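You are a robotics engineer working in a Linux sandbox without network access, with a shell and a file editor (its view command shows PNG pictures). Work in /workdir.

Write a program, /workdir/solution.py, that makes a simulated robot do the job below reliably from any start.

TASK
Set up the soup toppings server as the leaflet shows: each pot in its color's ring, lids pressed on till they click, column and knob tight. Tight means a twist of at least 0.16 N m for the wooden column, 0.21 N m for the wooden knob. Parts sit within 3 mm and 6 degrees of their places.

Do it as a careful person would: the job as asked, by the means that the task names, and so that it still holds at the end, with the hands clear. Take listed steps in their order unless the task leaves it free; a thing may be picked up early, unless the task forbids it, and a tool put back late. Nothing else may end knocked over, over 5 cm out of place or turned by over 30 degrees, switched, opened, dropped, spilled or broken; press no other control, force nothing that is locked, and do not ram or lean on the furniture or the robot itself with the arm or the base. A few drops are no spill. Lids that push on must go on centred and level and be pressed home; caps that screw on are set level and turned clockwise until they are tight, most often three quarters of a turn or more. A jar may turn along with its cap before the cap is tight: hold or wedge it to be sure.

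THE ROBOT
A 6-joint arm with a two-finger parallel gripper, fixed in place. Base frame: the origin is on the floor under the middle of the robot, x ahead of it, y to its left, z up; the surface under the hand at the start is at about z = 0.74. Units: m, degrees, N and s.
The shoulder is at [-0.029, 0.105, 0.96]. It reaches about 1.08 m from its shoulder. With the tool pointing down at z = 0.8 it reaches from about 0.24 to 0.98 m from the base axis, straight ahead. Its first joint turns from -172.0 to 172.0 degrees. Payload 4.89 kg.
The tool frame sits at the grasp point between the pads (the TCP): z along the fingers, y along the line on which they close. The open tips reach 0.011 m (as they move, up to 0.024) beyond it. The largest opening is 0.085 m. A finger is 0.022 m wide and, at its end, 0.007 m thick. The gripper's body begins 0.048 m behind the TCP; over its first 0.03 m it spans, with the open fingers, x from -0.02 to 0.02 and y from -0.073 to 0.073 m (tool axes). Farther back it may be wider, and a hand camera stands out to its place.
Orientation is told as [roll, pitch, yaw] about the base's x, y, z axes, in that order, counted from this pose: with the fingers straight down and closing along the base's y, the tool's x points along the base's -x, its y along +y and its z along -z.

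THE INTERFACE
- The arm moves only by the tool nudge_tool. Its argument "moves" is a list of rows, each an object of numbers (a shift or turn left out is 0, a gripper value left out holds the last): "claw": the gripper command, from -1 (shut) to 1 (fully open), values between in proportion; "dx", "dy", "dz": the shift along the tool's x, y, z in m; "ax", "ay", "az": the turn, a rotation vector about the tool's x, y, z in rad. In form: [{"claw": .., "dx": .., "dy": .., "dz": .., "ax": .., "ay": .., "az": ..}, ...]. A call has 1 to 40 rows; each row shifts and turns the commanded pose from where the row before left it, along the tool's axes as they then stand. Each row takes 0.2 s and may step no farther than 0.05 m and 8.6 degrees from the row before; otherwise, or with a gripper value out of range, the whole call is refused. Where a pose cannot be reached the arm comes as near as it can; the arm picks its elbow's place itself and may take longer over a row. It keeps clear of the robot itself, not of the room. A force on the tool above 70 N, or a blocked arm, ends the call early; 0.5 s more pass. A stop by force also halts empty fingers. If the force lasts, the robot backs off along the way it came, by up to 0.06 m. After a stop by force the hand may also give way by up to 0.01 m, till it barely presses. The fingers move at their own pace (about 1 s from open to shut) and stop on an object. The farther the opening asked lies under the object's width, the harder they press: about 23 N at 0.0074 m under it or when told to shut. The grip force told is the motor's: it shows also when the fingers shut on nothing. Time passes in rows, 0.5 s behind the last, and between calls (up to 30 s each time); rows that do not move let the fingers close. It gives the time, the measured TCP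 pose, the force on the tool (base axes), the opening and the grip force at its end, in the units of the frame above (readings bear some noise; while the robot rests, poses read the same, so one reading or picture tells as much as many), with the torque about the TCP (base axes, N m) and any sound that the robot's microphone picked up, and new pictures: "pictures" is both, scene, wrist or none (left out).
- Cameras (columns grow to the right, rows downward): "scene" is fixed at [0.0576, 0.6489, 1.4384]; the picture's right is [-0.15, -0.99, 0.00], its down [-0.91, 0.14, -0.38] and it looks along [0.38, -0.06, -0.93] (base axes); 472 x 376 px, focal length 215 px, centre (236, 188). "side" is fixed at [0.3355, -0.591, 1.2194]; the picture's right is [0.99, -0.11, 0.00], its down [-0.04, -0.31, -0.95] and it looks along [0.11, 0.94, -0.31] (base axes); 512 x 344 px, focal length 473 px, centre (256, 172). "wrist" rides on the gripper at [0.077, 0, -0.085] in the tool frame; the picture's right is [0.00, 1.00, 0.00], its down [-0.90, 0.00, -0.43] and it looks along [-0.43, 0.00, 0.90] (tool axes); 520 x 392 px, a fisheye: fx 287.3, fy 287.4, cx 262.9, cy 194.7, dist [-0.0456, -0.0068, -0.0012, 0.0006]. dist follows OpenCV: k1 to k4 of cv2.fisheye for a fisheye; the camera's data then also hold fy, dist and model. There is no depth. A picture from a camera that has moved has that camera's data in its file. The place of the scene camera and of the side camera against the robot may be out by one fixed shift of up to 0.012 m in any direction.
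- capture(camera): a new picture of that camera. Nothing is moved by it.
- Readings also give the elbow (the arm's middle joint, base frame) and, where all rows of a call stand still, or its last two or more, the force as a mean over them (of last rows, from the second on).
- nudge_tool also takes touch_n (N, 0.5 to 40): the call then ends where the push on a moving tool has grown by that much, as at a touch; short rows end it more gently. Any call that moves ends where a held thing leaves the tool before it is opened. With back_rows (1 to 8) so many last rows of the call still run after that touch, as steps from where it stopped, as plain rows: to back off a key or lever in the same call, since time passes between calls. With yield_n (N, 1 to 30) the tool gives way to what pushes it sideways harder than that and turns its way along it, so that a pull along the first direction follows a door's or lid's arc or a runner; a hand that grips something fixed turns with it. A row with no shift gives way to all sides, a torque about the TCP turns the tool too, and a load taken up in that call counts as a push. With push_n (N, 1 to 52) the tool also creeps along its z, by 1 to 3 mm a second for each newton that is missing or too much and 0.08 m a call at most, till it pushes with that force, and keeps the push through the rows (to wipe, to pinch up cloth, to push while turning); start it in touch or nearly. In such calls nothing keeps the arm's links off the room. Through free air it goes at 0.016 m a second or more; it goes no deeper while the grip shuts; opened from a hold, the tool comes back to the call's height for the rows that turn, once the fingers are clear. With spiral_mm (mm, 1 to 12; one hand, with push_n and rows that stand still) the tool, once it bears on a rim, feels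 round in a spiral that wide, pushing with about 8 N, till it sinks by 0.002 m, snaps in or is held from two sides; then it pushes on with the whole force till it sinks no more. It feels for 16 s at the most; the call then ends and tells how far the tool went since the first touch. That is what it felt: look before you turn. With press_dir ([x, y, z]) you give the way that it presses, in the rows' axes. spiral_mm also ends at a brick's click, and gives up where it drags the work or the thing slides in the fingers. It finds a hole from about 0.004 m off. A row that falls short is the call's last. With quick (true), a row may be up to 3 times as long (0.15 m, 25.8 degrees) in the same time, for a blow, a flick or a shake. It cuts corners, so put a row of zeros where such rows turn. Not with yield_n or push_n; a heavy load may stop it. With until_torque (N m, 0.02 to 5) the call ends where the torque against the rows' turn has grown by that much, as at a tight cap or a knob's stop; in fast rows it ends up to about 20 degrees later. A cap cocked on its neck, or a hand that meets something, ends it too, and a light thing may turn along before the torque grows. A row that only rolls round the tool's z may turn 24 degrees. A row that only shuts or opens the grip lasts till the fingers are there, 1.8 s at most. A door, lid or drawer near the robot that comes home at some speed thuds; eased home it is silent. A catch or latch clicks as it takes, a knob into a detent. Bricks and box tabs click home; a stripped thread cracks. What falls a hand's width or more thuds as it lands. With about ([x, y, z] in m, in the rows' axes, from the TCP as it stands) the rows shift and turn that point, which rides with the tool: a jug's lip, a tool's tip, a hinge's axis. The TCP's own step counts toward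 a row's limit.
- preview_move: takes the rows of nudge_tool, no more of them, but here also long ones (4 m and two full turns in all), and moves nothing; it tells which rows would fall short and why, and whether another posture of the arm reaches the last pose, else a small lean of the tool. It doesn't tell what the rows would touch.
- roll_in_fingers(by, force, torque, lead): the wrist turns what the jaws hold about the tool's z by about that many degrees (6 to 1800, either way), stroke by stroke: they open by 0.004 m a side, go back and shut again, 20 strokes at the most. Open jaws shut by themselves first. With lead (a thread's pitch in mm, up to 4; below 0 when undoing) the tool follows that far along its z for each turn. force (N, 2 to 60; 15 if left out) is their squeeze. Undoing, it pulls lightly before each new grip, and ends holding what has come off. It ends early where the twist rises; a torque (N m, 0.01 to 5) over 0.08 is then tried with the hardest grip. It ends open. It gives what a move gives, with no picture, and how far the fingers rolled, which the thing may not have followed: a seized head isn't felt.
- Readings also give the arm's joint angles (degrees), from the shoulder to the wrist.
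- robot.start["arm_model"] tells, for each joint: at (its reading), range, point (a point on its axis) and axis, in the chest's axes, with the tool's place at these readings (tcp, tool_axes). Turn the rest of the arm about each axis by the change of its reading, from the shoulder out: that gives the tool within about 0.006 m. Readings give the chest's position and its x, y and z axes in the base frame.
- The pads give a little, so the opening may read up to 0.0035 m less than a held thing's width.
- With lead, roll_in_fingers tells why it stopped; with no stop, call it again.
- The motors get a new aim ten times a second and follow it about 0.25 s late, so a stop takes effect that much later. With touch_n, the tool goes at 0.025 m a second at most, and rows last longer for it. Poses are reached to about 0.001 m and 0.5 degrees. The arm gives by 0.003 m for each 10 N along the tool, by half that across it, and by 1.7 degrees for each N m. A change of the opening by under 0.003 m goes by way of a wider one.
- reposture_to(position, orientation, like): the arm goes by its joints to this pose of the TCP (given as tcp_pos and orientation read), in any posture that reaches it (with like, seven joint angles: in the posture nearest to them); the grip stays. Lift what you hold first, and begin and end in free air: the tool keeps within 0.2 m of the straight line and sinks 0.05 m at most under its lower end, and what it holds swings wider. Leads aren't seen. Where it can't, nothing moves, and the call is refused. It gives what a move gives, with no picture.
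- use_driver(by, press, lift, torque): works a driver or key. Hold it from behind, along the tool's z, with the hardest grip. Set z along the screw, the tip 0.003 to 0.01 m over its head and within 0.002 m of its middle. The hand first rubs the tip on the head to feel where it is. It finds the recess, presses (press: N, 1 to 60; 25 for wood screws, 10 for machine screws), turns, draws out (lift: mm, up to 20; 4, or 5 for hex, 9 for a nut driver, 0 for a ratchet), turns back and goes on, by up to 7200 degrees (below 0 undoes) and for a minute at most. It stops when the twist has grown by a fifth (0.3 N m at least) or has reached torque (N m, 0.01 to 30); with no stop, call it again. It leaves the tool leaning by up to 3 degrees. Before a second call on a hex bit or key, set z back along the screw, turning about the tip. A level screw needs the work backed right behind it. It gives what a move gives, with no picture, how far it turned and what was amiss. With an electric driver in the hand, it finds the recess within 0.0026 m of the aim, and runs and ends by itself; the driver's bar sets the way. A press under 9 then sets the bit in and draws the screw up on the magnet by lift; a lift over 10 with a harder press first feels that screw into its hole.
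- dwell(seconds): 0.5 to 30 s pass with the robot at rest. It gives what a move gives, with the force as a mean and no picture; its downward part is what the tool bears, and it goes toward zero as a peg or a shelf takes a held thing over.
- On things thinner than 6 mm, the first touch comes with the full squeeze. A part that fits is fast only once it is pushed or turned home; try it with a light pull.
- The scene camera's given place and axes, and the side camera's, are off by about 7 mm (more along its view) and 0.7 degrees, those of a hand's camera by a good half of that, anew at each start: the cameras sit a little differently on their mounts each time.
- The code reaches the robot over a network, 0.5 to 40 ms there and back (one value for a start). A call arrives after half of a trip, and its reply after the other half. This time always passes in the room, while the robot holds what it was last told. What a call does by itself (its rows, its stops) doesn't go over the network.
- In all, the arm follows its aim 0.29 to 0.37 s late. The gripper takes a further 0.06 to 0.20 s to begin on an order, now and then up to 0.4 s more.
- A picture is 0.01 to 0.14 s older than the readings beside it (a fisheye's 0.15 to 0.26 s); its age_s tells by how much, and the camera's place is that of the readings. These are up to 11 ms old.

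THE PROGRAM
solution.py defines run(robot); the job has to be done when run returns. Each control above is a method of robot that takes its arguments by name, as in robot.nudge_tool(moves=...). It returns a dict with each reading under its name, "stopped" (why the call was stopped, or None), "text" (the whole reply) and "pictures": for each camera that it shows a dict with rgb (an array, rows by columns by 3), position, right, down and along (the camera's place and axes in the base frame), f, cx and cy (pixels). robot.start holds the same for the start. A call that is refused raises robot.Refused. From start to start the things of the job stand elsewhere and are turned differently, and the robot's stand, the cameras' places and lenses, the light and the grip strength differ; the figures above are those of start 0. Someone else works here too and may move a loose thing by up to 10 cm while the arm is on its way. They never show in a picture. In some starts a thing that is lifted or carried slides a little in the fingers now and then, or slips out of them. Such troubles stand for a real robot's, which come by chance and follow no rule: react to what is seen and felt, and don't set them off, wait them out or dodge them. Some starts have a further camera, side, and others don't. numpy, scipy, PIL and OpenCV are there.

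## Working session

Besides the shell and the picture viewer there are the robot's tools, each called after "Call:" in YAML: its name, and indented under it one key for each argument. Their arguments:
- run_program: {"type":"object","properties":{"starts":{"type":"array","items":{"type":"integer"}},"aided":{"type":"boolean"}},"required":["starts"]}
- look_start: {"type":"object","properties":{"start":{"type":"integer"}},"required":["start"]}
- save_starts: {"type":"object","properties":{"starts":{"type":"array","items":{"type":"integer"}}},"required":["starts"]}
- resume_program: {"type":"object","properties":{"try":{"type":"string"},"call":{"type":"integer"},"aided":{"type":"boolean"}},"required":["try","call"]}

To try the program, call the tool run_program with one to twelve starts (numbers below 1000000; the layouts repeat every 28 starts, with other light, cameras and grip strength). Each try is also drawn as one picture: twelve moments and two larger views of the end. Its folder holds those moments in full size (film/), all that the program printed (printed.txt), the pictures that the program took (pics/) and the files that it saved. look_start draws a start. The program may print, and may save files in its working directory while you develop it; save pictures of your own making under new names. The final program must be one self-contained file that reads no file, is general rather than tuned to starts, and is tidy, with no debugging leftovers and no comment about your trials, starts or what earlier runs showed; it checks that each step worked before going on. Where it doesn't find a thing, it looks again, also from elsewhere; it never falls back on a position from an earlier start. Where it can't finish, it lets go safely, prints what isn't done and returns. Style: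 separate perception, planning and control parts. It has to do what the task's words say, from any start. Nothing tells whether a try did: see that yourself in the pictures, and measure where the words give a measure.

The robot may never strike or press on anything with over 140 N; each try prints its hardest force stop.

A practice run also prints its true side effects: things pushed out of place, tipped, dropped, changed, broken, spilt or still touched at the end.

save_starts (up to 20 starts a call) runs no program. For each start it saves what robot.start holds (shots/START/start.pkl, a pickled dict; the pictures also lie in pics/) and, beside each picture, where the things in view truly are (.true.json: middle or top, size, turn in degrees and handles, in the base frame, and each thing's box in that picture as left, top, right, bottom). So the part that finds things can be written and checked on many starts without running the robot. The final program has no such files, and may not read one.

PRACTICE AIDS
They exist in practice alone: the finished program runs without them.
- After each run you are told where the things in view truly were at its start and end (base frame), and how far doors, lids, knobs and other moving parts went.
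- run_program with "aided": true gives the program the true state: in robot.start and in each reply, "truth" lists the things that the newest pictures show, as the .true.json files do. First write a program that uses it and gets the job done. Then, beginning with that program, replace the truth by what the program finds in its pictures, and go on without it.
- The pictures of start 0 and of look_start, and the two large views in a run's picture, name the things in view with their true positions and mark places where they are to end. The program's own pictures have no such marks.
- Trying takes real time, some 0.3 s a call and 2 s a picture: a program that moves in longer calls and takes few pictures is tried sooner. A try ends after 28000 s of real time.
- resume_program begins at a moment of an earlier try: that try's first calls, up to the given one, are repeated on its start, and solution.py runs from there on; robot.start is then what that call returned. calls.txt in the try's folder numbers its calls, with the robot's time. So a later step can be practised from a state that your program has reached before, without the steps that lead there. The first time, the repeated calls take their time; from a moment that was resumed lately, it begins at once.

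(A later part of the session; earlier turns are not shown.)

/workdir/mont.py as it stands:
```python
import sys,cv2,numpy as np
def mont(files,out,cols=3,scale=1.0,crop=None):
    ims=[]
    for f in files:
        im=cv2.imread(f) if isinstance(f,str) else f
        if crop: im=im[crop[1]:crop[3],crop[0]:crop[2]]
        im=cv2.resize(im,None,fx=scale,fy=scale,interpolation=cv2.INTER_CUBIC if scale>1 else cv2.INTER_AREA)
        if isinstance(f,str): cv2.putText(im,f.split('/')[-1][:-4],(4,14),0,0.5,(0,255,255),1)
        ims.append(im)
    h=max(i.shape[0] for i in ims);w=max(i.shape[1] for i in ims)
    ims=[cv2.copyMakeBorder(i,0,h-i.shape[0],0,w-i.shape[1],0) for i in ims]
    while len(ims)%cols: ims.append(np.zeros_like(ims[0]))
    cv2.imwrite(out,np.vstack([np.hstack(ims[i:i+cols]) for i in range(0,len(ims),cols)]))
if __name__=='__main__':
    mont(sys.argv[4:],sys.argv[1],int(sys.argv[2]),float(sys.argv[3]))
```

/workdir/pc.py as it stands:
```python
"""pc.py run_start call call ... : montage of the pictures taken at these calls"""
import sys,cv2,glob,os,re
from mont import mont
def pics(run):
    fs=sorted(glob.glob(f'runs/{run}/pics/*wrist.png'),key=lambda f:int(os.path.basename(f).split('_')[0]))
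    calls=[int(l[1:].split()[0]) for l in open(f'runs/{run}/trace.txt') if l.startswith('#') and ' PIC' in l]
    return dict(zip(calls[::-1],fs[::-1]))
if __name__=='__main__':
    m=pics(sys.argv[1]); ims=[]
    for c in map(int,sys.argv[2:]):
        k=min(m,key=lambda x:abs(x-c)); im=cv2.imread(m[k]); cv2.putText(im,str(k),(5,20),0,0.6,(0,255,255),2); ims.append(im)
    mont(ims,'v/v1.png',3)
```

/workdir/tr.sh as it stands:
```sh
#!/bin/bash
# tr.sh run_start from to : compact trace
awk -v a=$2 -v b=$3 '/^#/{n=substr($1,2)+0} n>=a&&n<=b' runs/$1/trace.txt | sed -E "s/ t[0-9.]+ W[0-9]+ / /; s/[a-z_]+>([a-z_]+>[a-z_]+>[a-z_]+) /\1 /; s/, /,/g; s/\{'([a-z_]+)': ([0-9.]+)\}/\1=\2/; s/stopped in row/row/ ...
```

View /workdir/runs/023_start36/film.png

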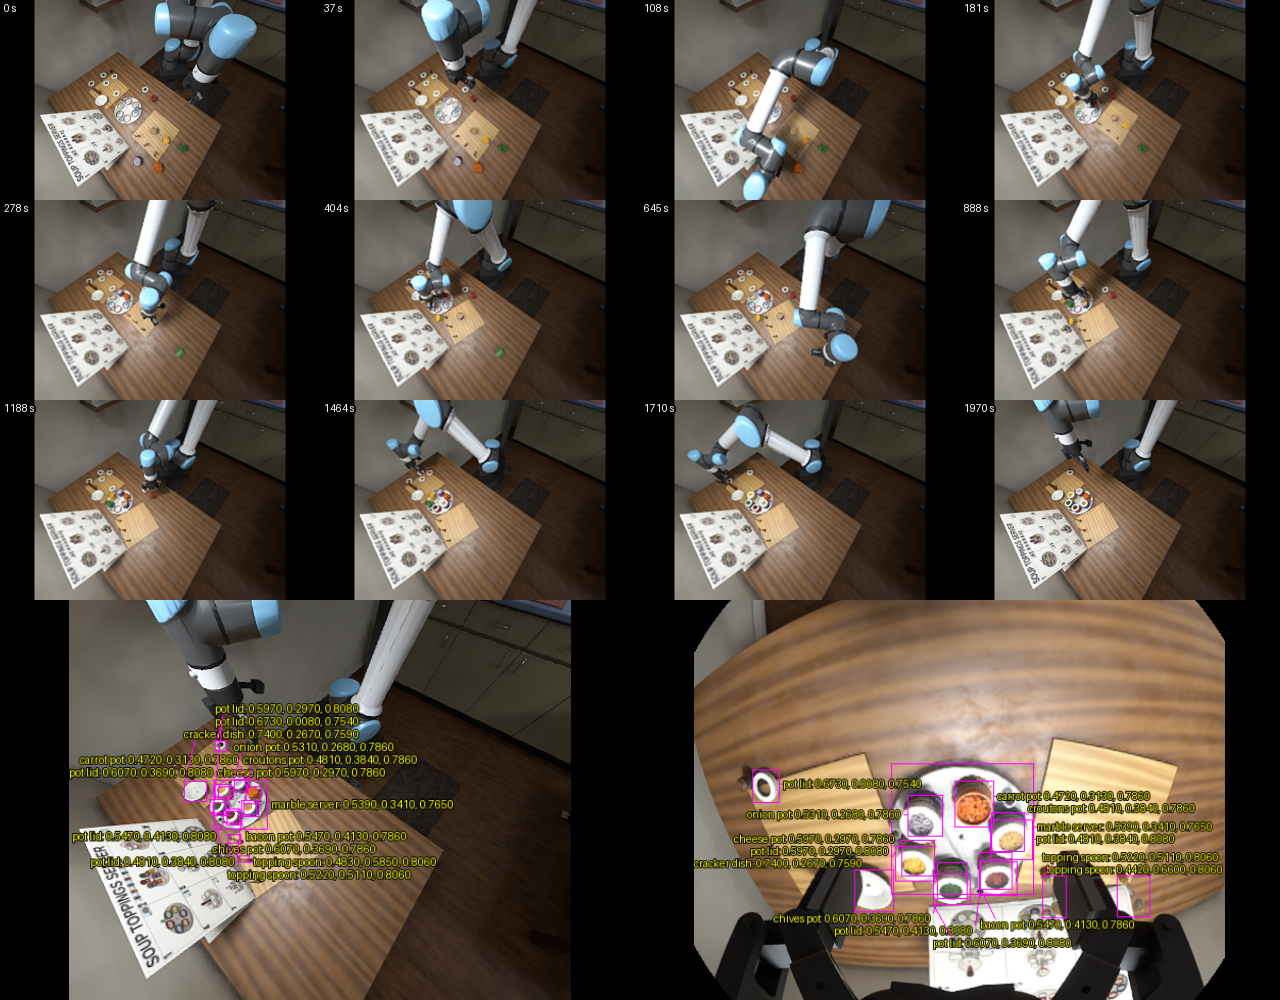

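```bash
cd /workdir; ./tr.sh 023_start36 95 300 200 | grep -v "look_from>view\|PERCH " | cut -c1-200 | head -190
```

```text
#96 look_from>travel [0.0639,0.7427,0.8566] [0.4,0.0,170.2] F[1.0,0.8,0.6] T[-0.03,-0.05,-0.02] w0.0645 
 >> EXAMINE green pot [0.0625 0.7422 0.74 ] [ 0.6 -0.2 0. ] t0 m0.62
 >> GRIP green pot seat cost 0.7 pitch 0 open 0.064 turn -0
#98 grasp>travel [0.0625,0.7415,0.8584] [0.2,0.0,76.8] F[-0.3,-0.1,-0.1] T[-0.02,-0.02,0.01] w0.0645 
#99 take>grasp touch_n=3 [0.0623,0.7414,0.7923] [0.2,0.0,76.8] F[0.3,0.6,0.7] T[0.01,-0.01,0.01] w0.0645 
#100 grasp>settle touch_n=4 [0.0634,0.7411,0.788] [-0.3,-0.1,76.8] F[0.2,0.3,-0.4] T[0.02,-0.01,0.0] w0.0645 
#101 grasp>settle>slide touch_n=4 [0.063,0.7422,0.7883] [-0.3,-0.1,76.8] F[-0.5,0.0,0.3] T[0.0,0.0,-0.03] w0.0645 
#102 take>grasp>set_opening [0.063,0.7422,0.7884] [-0.3,-0.1,76.8] F[0.1,0.06,-0.16] T[0.02,0.02,-0.03] w0.0502 
#103 pick_up>take [0.0631,0.7419,0.8235] [-0.3,-0.1,76.8] F[0.0,0.6,-1.0] T[0.01,-0.01,0.01] w0.0502 
#104 look_from>travel [0.3009,0.6013,0.87] [-0.5,-0.4,120.2] F[2.0,0.4,-0.4] T[0.02,0.18,-0.02] w0.0241 row 12: the held thing left the tool 
 >> The green pot slipped out of the fingers; looking for it.
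#105 install>find_dropped>set_opening [0.2982,0.6018,0.8696] [-0.5,-0.5,120.2] F[-0.21,-0.07,0.07] T[-0.02,-0.01,0.0] w0.0577 
#106 find_dropped>withdraw [0.2987,0.6015,0.939] [-0.5,-0.5,120.2] F[0.1,0.1,-0.1] T[-0.02,0.0,0.0] w0.0577 
#107 look_from>travel [0.2347,0.655,0.9803] [-0.2,-4.9,-47.5] F[0.8,-0.3,-0.6] T[0.0,0.0,0.03] w0.085 
#109 look_from>travel [0.2103,0.6142,0.9777] [0.1,-8.2,12.2] F[-0.1,0.8,-0.6] T[-0.01,-0.05,0.04] w0.085 
#111 look_from>travel [0.2715,0.661,1.0192] [0.1,15.0,72.2] F[1.1,0.3,-0.2] T[0.02,-0.01,0.02] w0.085 
#113 look_from>travel [0.2396,0.5647,0.9742] [0.0,-11.8,72.2] F[0.2,0.5,0.7] T[-0.01,0.04,0.0] w0.085 
#115 look_from>travel [0.2946,0.5889,0.9768] [0.0,-8.3,132.4] F[-0.4,0.2,0.0] T[-0.04,-0.02,0.02] w0.085 
#117 look_from>travel [0.2974,0.6352,0.9796] [0.1,-4.8,-167.4] F[-0.3,0.6,0.0] T[0.0,-0.01,0.0] w0.085 
 >> LYING [(array([0.091,0.767],dtype=float32),np.float64(0.7)),(array([0.256,0.52 ],dtype=float32),np.float64(0.68)),(array([0.334,0.455],dtype=float32),np.float64(0.44)),(array([0.531,0.902],dtype=f
 >> WHERE green pot ['[0.258 0.519 0.771] t0 m0.56','[0.089 0.769 0.765] t90 m0.42']
#119 look_from>travel [0.2648,0.5222,0.8773] [0.1,-4.9,23.9] F[0.0,-0.3,-0.2] T[-0.01,0.0,0.01] w0.085 
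#121 look_from>travel [0.2564,0.5266,0.8785] [-0.2,-4.7,99.0] F[-0.2,-0.2,0.2] T[0.02,-0.03,0.0] w0.085 
 >> EXAMINE green pot [0.2584 0.5195 0.7474] [0.1 0.3 0.5] t0 m0.57
 >> GRIP green pot seat cost 0.4 pitch 0 open 0.064 turn 0
#123 look_from>travel [0.1906,0.5044,0.9051] [0.1,-0.3,102.1] F[-0.6,0.3,0.6] T[-0.01,0.03,0.04] w0.0646 
#125 look_from>travel [0.2581,0.5196,0.866] [-0.2,0.0,102.1] F[-0.2,0.1,0.0] T[-0.01,-0.02,0.01] w0.0646 
 >> EXAMINE green pot [0.2585 0.5198 0.748 ] [-0.2 -0.2 -0. ] t0 m0.62
 >> GRIP green pot seat cost 0.5 pitch 0 open 0.064 turn 0
#127 grasp>travel [0.2592,0.5208,0.8662] [0.4,0.3,101.6] F[-0.4,0.8,-0.1] T[0.0,0.0,-0.04] w0.0646 
#128 take>grasp touch_n=3 [0.2582,0.5187,0.8012] [-0.2,0.0,101.1] F[0.7,0.0,-0.2] T[0.06,-0.02,-0.03] w0.0646 
#129 grasp>settle touch_n=4 [0.2582,0.5201,0.7959] [-0.1,0.0,101.1] F[0.7,1.3,1.0] T[0.0,-0.01,0.01] w0.0646 
#130 take>grasp>set_opening [0.2575,0.5201,0.7964] [-0.2,0.0,101.1] F[0.51,-0.05,1.49] T[-0.03,-0.02,-0.01] w0.05 
#131 pick_up>take [0.2573,0.5198,0.8309] [-0.2,0.0,101.1] F[0.1,-0.3,-0.9] T[0.01,0.0,-0.01] w0.05 
#132 look_from>travel [0.5132,0.4644,0.868] [-0.5,0.8,-73.1] F[0.8,9.3,3.2] T[0.32,-0.04,-0.24] w0.05 row 27: the held thing left the tool 
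 >> The green pot slipped out of the fingers; looking for it.
#133 install>find_dropped>set_opening [0.5132,0.4656,0.8679] [-0.9,1.0,-73.4] F[-0.59,0.78,-0.14] T[0.01,0.01,0.02] w0.0576 
#134 find_dropped>withdraw [0.5133,0.4617,0.9362] [-1.1,0.5,-72.4] F[-0.1,0.5,-0.2] T[-0.02,0.02,-0.03] w0.0576 
#135 look_from>travel [0.4526,0.5113,0.9799] [0.0,-5.1,-70.3] F[0.6,-0.5,-0.1] T[-0.03,0.01,-0.02] w0.0854 
#137 look_from>travel [0.416,0.4858,0.9773] [-0.2,-8.2,-10.5] F[-0.3,0.1,-0.7] T[-0.01,0.03,0.07] w0.0854 
#139 look_from>travel [0.4897,0.5026,1.0191] [0.5,15.0,50.1] F[0.1,-0.2,-0.4] T[0.01,0.01,-0.02] w0.0854 
#141 look_from>travel [0.4227,0.4264,0.9732] [-0.1,-12.0,49.5] F[-0.3,0.0,-0.7] T[-0.04,0.01,-0.01] w0.0854 
#143 look_from>travel [0.4824,0.4281,0.9776] [0.0,-7.9,109.3] F[-0.3,-0.1,1.1] T[0.01,0.0,-0.02] w0.0854 
#145 look_from>travel [0.5023,0.4689,0.9801] [-0.1,-4.9,169.9] F[-0.1,0.5,0.5] T[0.04,-0.03,0.0] w0.0854 
 >> LYING [(array([0.234,0.294],dtype=float32),np.float64(0.54)),(array([0.464,0.304],dtype=float32),np.float64(0.48)),(array([0.267,0.319],dtype=float32),np.float64(0.44)),(array([0.529,0.242],dtype=
 >> WHERE green pot []
 >> PERCHES green pot ['[0.615 0.365 0.766] t110 m0.31']
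#147 look_from>travel [0.6197,0.3613,0.8647] [0.0,-15.1,147.9] F[-0.3,0.1,-0.6] T[-0.01,0.01,-0.01] w0.0854 
#149 look_from>travel [0.6138,0.3703,0.8624] [0.3,-15.0,-71.9] F[0.2,-0.3,-0.8] T[-0.02,-0.02,0.02] w0.0854 
#151 look_from>travel [0.6094,0.3637,0.8647] [0.1,-14.7,8.4] F[-0.1,-1.1,-0.1] T[0.02,0.02,0.0] w0.0854 
 >> EXAMINE green pot [0.5961 0.3764 0.7742] [ 34.6 -11.4 -16.4] P t45 m0.38
 >> GRIP green pot seat cost 3.5 pitch 32 open 0.064 turn -0
#153 look_from>travel [0.6202,0.3676,0.8719] [0.0,-14.8,168.3] F[-0.3,-0.2,0.2] T[-0.01,0.02,0.01] w0.0854 
#155 look_from>travel [0.6106,0.3729,0.873] [-0.3,-15.0,-51.3] F[-0.2,-0.4,-0.6] T[0.0,0.02,0.0] w0.0854 
#157 look_from>travel [0.6086,0.3657,0.8718] [0.0,-15.1,28.5] F[0.1,0.3,0.0] T[0.0,0.03,-0.01] w0.0854 
 >> EXAMINE green pot [0.6307 0.365 0.7577] [-10.6 2.9 -1.7] P t40 m0.48
 >> GRIP green pot seat cost 2.3 pitch 24 open 0.064 turn -0
#159 grasp>travel [0.5704,0.3616,0.8633] [0.6,-16.1,5.4] F[-1.2,-1.0,-0.1] T[0.01,-0.03,0.0] w0.0644 
#160 take>grasp touch_n=3 [0.5875,0.3633,0.8012] [0.6,-15.6,5.9] F[-0.5,0.3,0.1] T[0.03,0.0,-0.01] w0.0644 
#161 grasp>settle touch_n=4 [0.5894,0.3653,0.7958] [0.5,-16.1,5.4] F[0.5,0.7,1.0] T[0.0,-0.03,0.02] w0.0644 
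#162 take>grasp>set_opening [0.5898,0.3652,0.7964] [0.2,-16.1,5.6] F[-0.72,-0.14,1.82] T[0.03,-0.01,-0.02] w0.0 
#163 take>grasp>set_opening [0.5893,0.3654,0.7965] [0.5,-15.9,5.5] F[0.94,0.63,0.18] T[0.0,0.0,0.0] w0.0645 
#164 take>grasp [0.5706,0.362,0.8628] [0.5,-15.9,5.5] F[-0.1,-0.2,0.0] T[0.0,0.03,0.0] w0.0645 
 >> GRIP green pot seat cost 8.1 pitch 16 open 0.064 turn 0
#165 look_from>travel [0.611,0.367,0.8729] [-0.1,-14.8,-173.5] F[-0.3,0.2,-0.5] T[-0.02,-0.02,-0.02] w0.0853 
#167 look_from>travel [0.5997,0.3694,0.8723] [0.0,-14.7,-33.9] F[-0.7,-0.8,-0.5] T[-0.01,0.02,0.02] w0.0853 
#169 look_from>travel [0.6008,0.3621,0.8721] [-0.3,-14.9,46.4] F[-0.3,0.0,-0.7] T[0.01,0.0,0.0] w0.0853 
 >> EXAMINE green pot [0.6201 0.3679 0.756 ] NONE
 >> The green pot is not where it was; looking for it.
#171 look_from>travel [0.6027,0.4048,0.9794] [0.1,-4.8,-86.1] F[0.7,-1.3,-0.3] T[0.02,-0.02,-0.01] w0.0853 
#173 look_from>travel [0.5593,0.3871,0.977] [-0.3,-7.8,-26.2] F[0.5,0.4,-0.5] T[-0.02,-0.01,0.02] w0.0853 
#175 look_from>travel [0.6355,0.3876,1.0202] [-0.3,14.8,34.2] F[-0.1,0.4,-0.8] T[-0.01,-0.03,0.0] w0.0853 
#177 look_from>travel [0.5516,0.3299,0.9735] [0.2,-11.9,33.7] F[0.9,0.7,0.2] T[-0.03,0.01,0.0] w0.0853 
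#179 look_from>travel [0.6065,0.3175,0.977] [0.0,-7.9,93.7] F[0.6,-0.4,0.9] T[-0.02,-0.01,0.01] w0.0853 
#181 look_from>travel [0.6396,0.3493,0.9797] [-0.4,-5.0,154.2] F[-0.2,0.4,-0.6] T[0.03,-0.01,-0.05] w0.0853 
 >> LYING [(array([0.364,0.49 ],dtype=float32),np.float64(0.56)),(array([0.456,0.302],dtype=float32),np.float64(0.46)),(array([0.521,0.252],dtype=float32),np.float64(0.39))]
 >> WHERE green pot []
 >> PERCHES green pot []
#183 look_from>travel [0.4529,0.461,0.98] [-0.3,-5.0,-73.6] F[-0.1,-0.1,0.1] T[0.03,0.01,-0.02] w0.0853 
#185 look_from>travel [0.4142,0.4356,0.9771] [0.0,-8.1,-13.6] F[-0.8,0.2,-0.4] T[0.02,0.0,0.03] w0.0853 
#187 look_from>travel [0.4885,0.4506,1.0201] [-0.1,14.7,46.4] F[0.6,-0.3,0.6] T[-0.02,0.02,0.01] w0.0853 
#189 look_from>travel [0.4186,0.3772,0.9726] [0.3,-11.9,46.4] F[-0.1,0.1,-1.0] T[0.0,0.03,0.02] w0.0853 
#191 look_from>travel [0.478,0.3755,0.9777] [-0.2,-7.7,106.4] F[0.4,1.0,-0.6] T[0.0,0.0,-0.04] w0.0853 
#193 look_from>travel [0.5015,0.4158,0.98] [0.0,-5.1,166.7] F[-0.2,-0.8,-0.2] T[0.0,0.01,0.01] w0.0853 
 >> LYING [(array([0.25,0.31],dtype=float32),np.float64(0.57)),(array([0.195,0.158],dtype=float32),np.float64(0.49)),(array([0.527,0.268],dtype=float32),np.float64(0.47)),(array([0.46 ,0.303],dtype=fl
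 >> WHERE green pot []
 >> PERCHES green pot ['[0.613 0.357 0.765] t110 m0.31']
#195 look_from>travel [0.6118,0.3621,0.8628] [-0.1,-14.9,-86.8] F[0.5,0.1,0.0] T[0.02,-0.01,-0.01] w0.0853 
#197 look_from>travel [0.6179,0.3525,0.8637] [-0.1,-14.8,133.6] F[-0.6,-0.7,-0.4] T[-0.02,0.02,-0.01] w0.0853 
#199 look_from>travel [0.6066,0.3575,0.8635] [-0.1,-14.8,-6.6] F[0.0,0.9,0.8] T[-0.03,-0.02,-0.03] w0.0853 
 >> EXAMINE green pot [0.5977 0.373 0.7736] NONE
#201 look_from>travel [0.4398,0.2419,0.9588] [0.1,0.0,67.5] F[-0.8,0.1,-0.9] T[-0.01,-0.01,0.0] w0.0853 
#203 look_from>travel [0.5084,0.0173,0.9607] [0.1,-0.3,37.4] F[0.2,-0.1,0.2] T[0.03,-0.01,0.01] w0.0853 
#205 look_from>travel [0.7408,0.0061,0.96] [-0.2,0.0,35.3] F[-0.3,0.1,0.1] T[0.03,0.03,0.01] w0.0853 
#207 look_from>travel [0.8334,0.1994,0.9599] [0.4,0.0,49.4] F[-0.4,0.0,-0.5] T[-0.02,0.03,0.01] w0.0853 
#209 look_from>travel [0.7426,0.4176,0.9592] [-0.1,0.2,66.6] F[-0.7,-0.3,0.0] T[0.02,0.0,0.01] w0.0853 
#211 look_from>travel [0.4436,0.7021,0.9588] [0.0,0.1,96.2] F[0.8,0.1,-0.9] T[0.0,0.0,-0.02] w0.0853 
#213 look_from>travel [0.2206,0.7814,0.9621] [-0.1,0.0,113.5] F[0.0,-0.7,-0.5] T[-0.01,-0.02,0.0] w0.0853 
#215 look_from>travel [0.0312,0.6785,0.9595] [-0.1,-0.1,127.5] F[0.0,-0.5,-0.9] T[0.01,0.01,0.02] w0.0853 
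#217 look_from>travel [0.0574,0.45,0.9599] [0.1,0.0,125.4] F[0.5,0.0,0.1] T[0.02,0.01,0.01] w0.0853 
#219 look_from>travel [0.2816,0.3918,0.9599] [-0.1,-0.1,95.6] F[-0.2,0.9,-0.2] T[-0.03,0.03,-0.01] w0.0853 
 >> LYING [(array([0.087,0.768],dtype=float32),np.float64(0.7)),(array([0.242,0.305],dtype=float32),np.float64(0.59)),(array([0.032,0.275],dtype=float32),np.float64(0.56)),(array([0.907,0.54 ],dtype=f
 >> WHERE green pot ['[0.089 0.769 0.765] t90 m0.49']
#221 look_from>travel [0.0939,0.7723,0.863] [0.0,-15.2,-141.9] F[0.0,-0.1,0.1] T[-0.02,0.01,0.02] w0.0853 
#223 look_from>travel [0.0824,0.7706,0.8638] [0.4,-14.9,-1.9] F[-0.1,-0.2,-0.8] T[0.01,0.0,0.0] w0.0853 
#225 look_from>travel [0.0879,0.7633,0.8632] [-0.3,-15.0,78.4] F[-0.8,-0.2,-0.6] T[0.01,-0.01,0.02] w0.0853 
 >> EXAMINE green pot [0.1075 0.7839 0.7652] [ 0.6 -0.4 0.6] t91 m0.52
 >> GRIP green pot seat cost 11.5 pitch 40 open 0.064 turn -0
#227 look_from>travel [0.094,0.7722,0.8626] [0.2,-15.0,-142.4] F[-0.1,0.9,0.1] T[0.0,-0.02,0.01] w0.0853 
#229 look_from>travel [0.0829,0.7692,0.8637] [-0.2,-14.9,-2.2] F[0.6,0.2,-0.2] T[0.01,0.01,0.02] w0.0853 
#231 look_from>travel [0.0883,0.7635,0.8642] [0.2,-15.4,77.5] F[-0.4,0.7,-0.5] T[0.02,0.03,0.02] w0.0853 
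 >> EXAMINE green pot [0.1081 0.7835 0.7658] [0.1 0. 0.1] t91 m0.47
 >> GRIP green pot seat cost 11.5 pitch 40 open 0.064 turn -0
#233 grasp>travel [0.0312,0.7231,0.8222] [-0.1,-51.4,38.2] F[0.4,-0.3,0.7] T[-0.02,0.0,-0.01] w0.0643 
#234 take>grasp touch_n=3 [0.0726,0.7557,0.7823] [-0.1,-51.3,37.6] F[0.3,-0.4,0.2] T[0.01,-0.03,0.0] w0.0643 
#235 grasp>settle touch_n=4 [0.075,0.7575,0.779] [-0.2,-51.3,37.6] F[-0.7,-0.6,0.6] T[-0.01,0.0,-0.01] w0.0643 
#236 take>grasp>set_opening [0.075,0.7575,0.7791] [-0.1,-51.3,37.6] F[0.03,0.0,0.03] T[0.01,0.01,-0.03] w0.0492 
#237 pick_up>take [0.0749,0.7577,0.8134] [-0.2,-51.2,37.6] F[0.0,0.7,-1.4] T[-0.03,0.01,0.0] w0.0492 
#238 look_from>travel [0.5165,0.4689,0.8581] [-0.3,39.9,148.7] F[-0.4,0.6,-0.8] T[-0.02,-0.01,0.0] w0.0492 
#239 look_from>travel [0.5143,0.4663,0.8442] [-1.4,40.0,147.7] F[-3.8,-0.6,9.6] T[0.57,-0.2,0.14] w0.0492 
 >> HOLDS 0.81 0.83 [-0.2 0.5 0.2] [-0.2 0.4 0.6] 0.3
 >> HOLD green pot [-0.1 0. 0. ] 0.0
 >> SERVER [-2.4 3.2 -0. ] -0.47 0.04
#241 look_from>travel [0.465,0.4305,0.9983] [-1.4,4.5,-53.5] F[0.2,0.1,0.2] T[0.01,0.01,0.0] w0.0492 
#243 look_from>travel [0.4581,0.4232,1.0027] [0.0,4.9,11.1] F[0.2,0.1,-0.6] T[-0.01,0.02,-0.01] w0.0492 
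#245 look_from>travel [0.4632,0.4194,1.003] [0.0,4.9,81.5] F[1.3,1.1,-0.5] T[-0.02,0.01,0.02] w0.0492 
#247 look_from>travel [0.4666,0.4217,1.0017] [0.1,4.9,146.6] F[0.4,-0.4,-0.8] T[0.0,-0.01,-0.05] w0.0492 
 >> SERVER [-0.7 -2.4 0. ] -3.22 0.06
#249 look_from>travel [0.4049,0.3626,1.0595] [0.1,0.0,46.4] F[0.5,0.0,-0.8] T[-0.02,0.0,0.0] w0.0492 
#251 look_from>travel [0.4875,0.449,1.0605] [0.0,0.0,46.5] F[0.2,-0.4,0.3] T[-0.03,0.03,-0.04] w0.0492 
#253 look_from>travel [0.5381,0.3454,1.0025] [0.3,4.8,-64.5] F[-0.5,-0.5,-0.9] T[-0.02,-0.02,0.01] w0.0492 
#255 look_from>travel [0.5357,0.3414,1.0025] [-0.2,5.2,0.6] F[1.1,-1.1,-0.5] T[-0.01,-0.02,0.03] w0.0492 
#257 look_from>travel [0.5392,0.3376,1.0029] [-0.2,5.0,70.1] F[0.5,-1.2,-0.5] T[-0.01,-0.04,0.05] w0.0492 
#259 look_from>travel [0.543,0.3383,1.0028] [-0.1,4.6,135.7] F[-0.5,0.6,0.2] T[0.0,0.03,0.02] w0.0492 
 >> SERVER [-0. -0. -0.] -0.01 0.47
#261 look_from>travel [0.5951,0.3785,0.8391] [0.1,39.9,143.4] F[-0.2,-0.3,-0.7] T[0.01,0.04,-0.02] w0.0492 
 >> HOLDS 0.78 0.8 [-0.2 0.4 0.2] [-0.2 0.4 0.6] 0.3
 >> HOLD green pot [-0.1 0. 0. ] 0.0
#263 aim_at>settle touch_n=5 [0.5944,0.3776,0.8162] [0.1,39.9,143.4] F[-0.2,-0.8,-1.2] T[-0.01,-0.02,-0.03] w0.0492 
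#264 aim_at>settle>slide touch_n=5 [0.5954,0.3776,0.8173] [0.1,39.9,143.4] F[0.8,0.3,-0.1] T[0.02,0.01,-0.05] w0.0492 
#265 aim_at>settle>slide touch_n=5 [0.5954,0.3777,0.8173] [0.1,39.9,143.4] F[-0.4,-0.3,-0.9] T[0.02,0.02,0.03] w0.0492 
#266 aim_at>settle>slide touch_n=5 [0.5944,0.3784,0.8168] [0.1,39.9,143.4] F[-0.1,0.1,-0.7] T[-0.05,0.02,-0.04] w0.0492 
#267 aim_at>settle>slide touch_n=5 [0.5955,0.3773,0.8168] [0.1,39.9,143.4] F[0.1,-0.5,-0.9] T[0.03,0.01,0.0] w0.0492 
#268 aim_at>settle>slide touch_n=5 [0.5946,0.3785,0.8164] [0.1,39.9,143.4] F[-0.2,0.0,-0.7] T[-0.01,0.01,0.01] w0.0492 
#269 aim_at>settle>slide touch_n=5 [0.5954,0.3784,0.8172] [0.1,39.9,143.4] F[-0.3,0.5,-0.3] T[-0.02,-0.01,-0.02] w0.0492 
#270 bring_in>insert>force seconds=0.8 [0.5954,0.3784,0.8172] [0.1,39.9,143.4] F[-0.15,0.19,-0.6] T[-0.01,0.0,-0.02] w0.0492 
#271 insert>sink>slide touch_n=3.0 [0.5945,0.3781,0.805] [0.1,39.9,143.4] F[-0.6,-0.5,0.0] T[0.04,0.0,0.01] w0.0492 row 9: touch 
#272 set_in>let_go>set_opening [0.5944,0.3781,0.8049] [-0.2,40.3,143.2] F[0.0,0.02,0.16] T[-0.02,0.04,0.0] w0.0573 
#273 let_go>withdraw [0.5577,0.4049,0.8582] [-0.2,40.3,143.2] F[0.6,0.6,-0.1] T[0.0,0.03,0.0] w0.0573 
#274 install>check_seated>view [0.5578,0.4049,0.8582] [-0.2,40.3,143.2] F[0.28,-0.18,0.05] T[0.0,0.05,0.0] w0.0573 PIC 
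 >> SEATED green pot [ 0.1 -0.9 -0.5] 0.68
#275 look_from>travel [0.5956,0.3707,0.8922] [0.1,-14.8,-1.5] F[-0.2,-0.2,-0.5] T[0.03,0.01,0.0] w0.0852 
#277 look_from>travel [0.6102,0.3583,0.8918] [0.2,-14.7,108.4] F[-0.3,0.2,0.2] T[-0.02,-0.02,0.0] w0.0852 
 >> LABEL green pot 102.3 11.2 3 [-0.1 -0.5 -0. ]
#279 grasp>travel [0.6062,0.3697,0.8801] [0.2,-0.2,-36.7] F[-0.1,0.0,-0.2] T[0.01,0.01,0.01] w0.0604 
#280 face_label_ahead>grasp touch_n=3 [0.6051,0.3701,0.8149] [0.0,0.2,-36.6] F[-0.1,0.0,0.9] T[0.02,0.02,-0.01] w0.0604 
#281 grasp>settle touch_n=4 [0.6063,0.3687,0.81] [0.0,0.2,-36.6] F[-0.3,-0.1,0.2] T[0.0,-0.03,0.01] w0.0604 
#282 face_label_ahead>grasp>set_opening [0.6069,0.369,0.8103] [0.0,0.2,-36.6] F[0.02,0.05,0.1] T[0.0,-0.02,0.01] w0.0493 
#283 set_pots>face_label_ahead>roll [0.6068,0.3691,0.8102] [0.1,0.2,-138.7] F[1.2,-0.3,0.4] T[0.01,0.04,-0.03] w0.0493 
#284 set_pots>face_label_ahead>set_opening [0.6068,0.3691,0.8102] [0.1,0.2,-138.6] F[-0.05,-0.14,0.14] T[0.02,0.01,-0.02] w0.0579 
#285 face_label_ahead>withdraw [0.607,0.369,0.8802] [0.1,0.2,-138.6] F[0.0,0.6,0.1] T[-0.01,-0.02,-0.03] w0.0579 
#286 face_label_ahead>check_seated>view [0.607,0.369,0.88] [0.1,0.2,-138.6] F[0.1,0.08,0.31] T[0.02,0.01,0.0] w0.0579 PIC 
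 >> SEATED green pot [ 1.2 -0.4 0.3] 0.64
#287 look_from>travel [0.5946,0.3701,0.8921] [0.0,-15.0,-1.8] F[0.8,-0.5,0.2] T[0.01,0.02,0.0] w0.0855 
#289 look_from>travel [0.61,0.3589,0.8919] [0.3,-14.9,108.4] F[0.9,-0.1,0.0] T[0.01,-0.02,-0.03] w0.0855 
 >> LABEL green pot -3.3 23.4 3 [ 0.9 -0.8 -0. ]
 >> GRIP blue pot seat cost 0.1 pitch 0 open 0.064 turn 0
#291 look_from>travel [0.3097,0.656,0.9067] [-0.1,-0.1,130.1] F[0.4,0.0,0.4] T[0.02,0.06,-0.03] w0.0643 
#293 look_from>travel [0.2568,0.6112,0.8654] [-0.2,-0.1,130.0] F[0.0,0.4,0.0] T[0.02,0.01,-0.01] w0.0643 
 >> EXAMINE blue pot [0.2565 0.6112 0.7477] NONE
 >> The blue pot is not where it was; looking for it.
#295 look_from>travel [0.231,0.6398,0.9799] [-0.2,-5.1,-47.7] F[0.5,-0.1,-0.8] T[-0.02,0.01,0.02] w0.0852 
#297 look_from>travel [0.2071,0.601,0.9767] [0.2,-8.0,12.0] F[-1.2,0.1,0.5] T[0.01,-0.02,0.01] w0.0852 
#299 look_from>travel [0.2673,0.6453,1.0202] [-0.1,14.9,72.2] F[-1.0,-0.1,-0.4] T[0.0,0.01,-0.03] w0.0852 
```

```bash
cd /workdir; python3 pc.py 023_start36 95 97 108 110 112 114 116 118 120 126 136 140; grep -n "^#10[3-5] \|^#13[1-3] " runs/023_start36/trace.txt | cut -c1-260; sed -n '104,105p;132,133p' runs/023_start36/calls.txt | cut -c1-600; ls runs/023_start36/film
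```

```text
130:#103 t228.6 W531 install>pick_up>take>move r4  [0.0631, 0.7419, 0.8235] [-0.3, -0.1, 76.8] F[0.0, 0.6, -1.0] T[0.01, -0.01, 0.01] w0.0502   
131:#104 t231.6 W539 hover>look_from>travel>move r19  [0.3009, 0.6013, 0.87] [-0.5, -0.4, 120.2] F[2.0, 0.4, -0.4] T[0.02, 0.18, -0.02] w0.0241  stopped in row 12: the held thing left the tool 
133:#105 t233.2 W542 set_pots>install>find_dropped>set_opening r1  [0.2982, 0.6018, 0.8696] [-0.5, -0.5, 120.2] F[-0.21, -0.07, 0.07] T[-0.02, -0.01, 0.0] w0.0577   
165:#131 t303.9 W665 install>pick_up>take>move r4  [0.2573, 0.5198, 0.8309] [-0.2, 0.0, 101.1] F[0.1, -0.3, -0.9] T[0.01, 0.0, -0.01] w0.05   
166:#132 t309.8 W679 hover>look_from>travel>move r27  [0.5132, 0.4644, 0.868] [-0.5, 0.8, -73.1] F[0.8, 9.3, 3.2] T[0.32, -0.04, -0.24] w0.05  stopped in row 27: the held thing left the tool 
168:#133 t312.4 W686 set_pots>install>find_dropped>set_opening r1  [0.5132, 0.4656, 0.8679] [-0.9, 1.0, -73.4] F[-0.59, 0.78, -0.14] T[0.01, 0.01, 0.02] w0.0576   
104 231.6 s nudge_tool
105 233.2 s nudge_tool
132 309.8 s nudge_tool
133 312.4 s nudge_tool
00_0s.png
01_37s.png
02_108s.png
03_181s.png
04_278s.png
05_404s.png
06_645s.png
07_888s.png
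08_1188s.png
09_1464s.png
10_1710s.png
11_1970s.png
```

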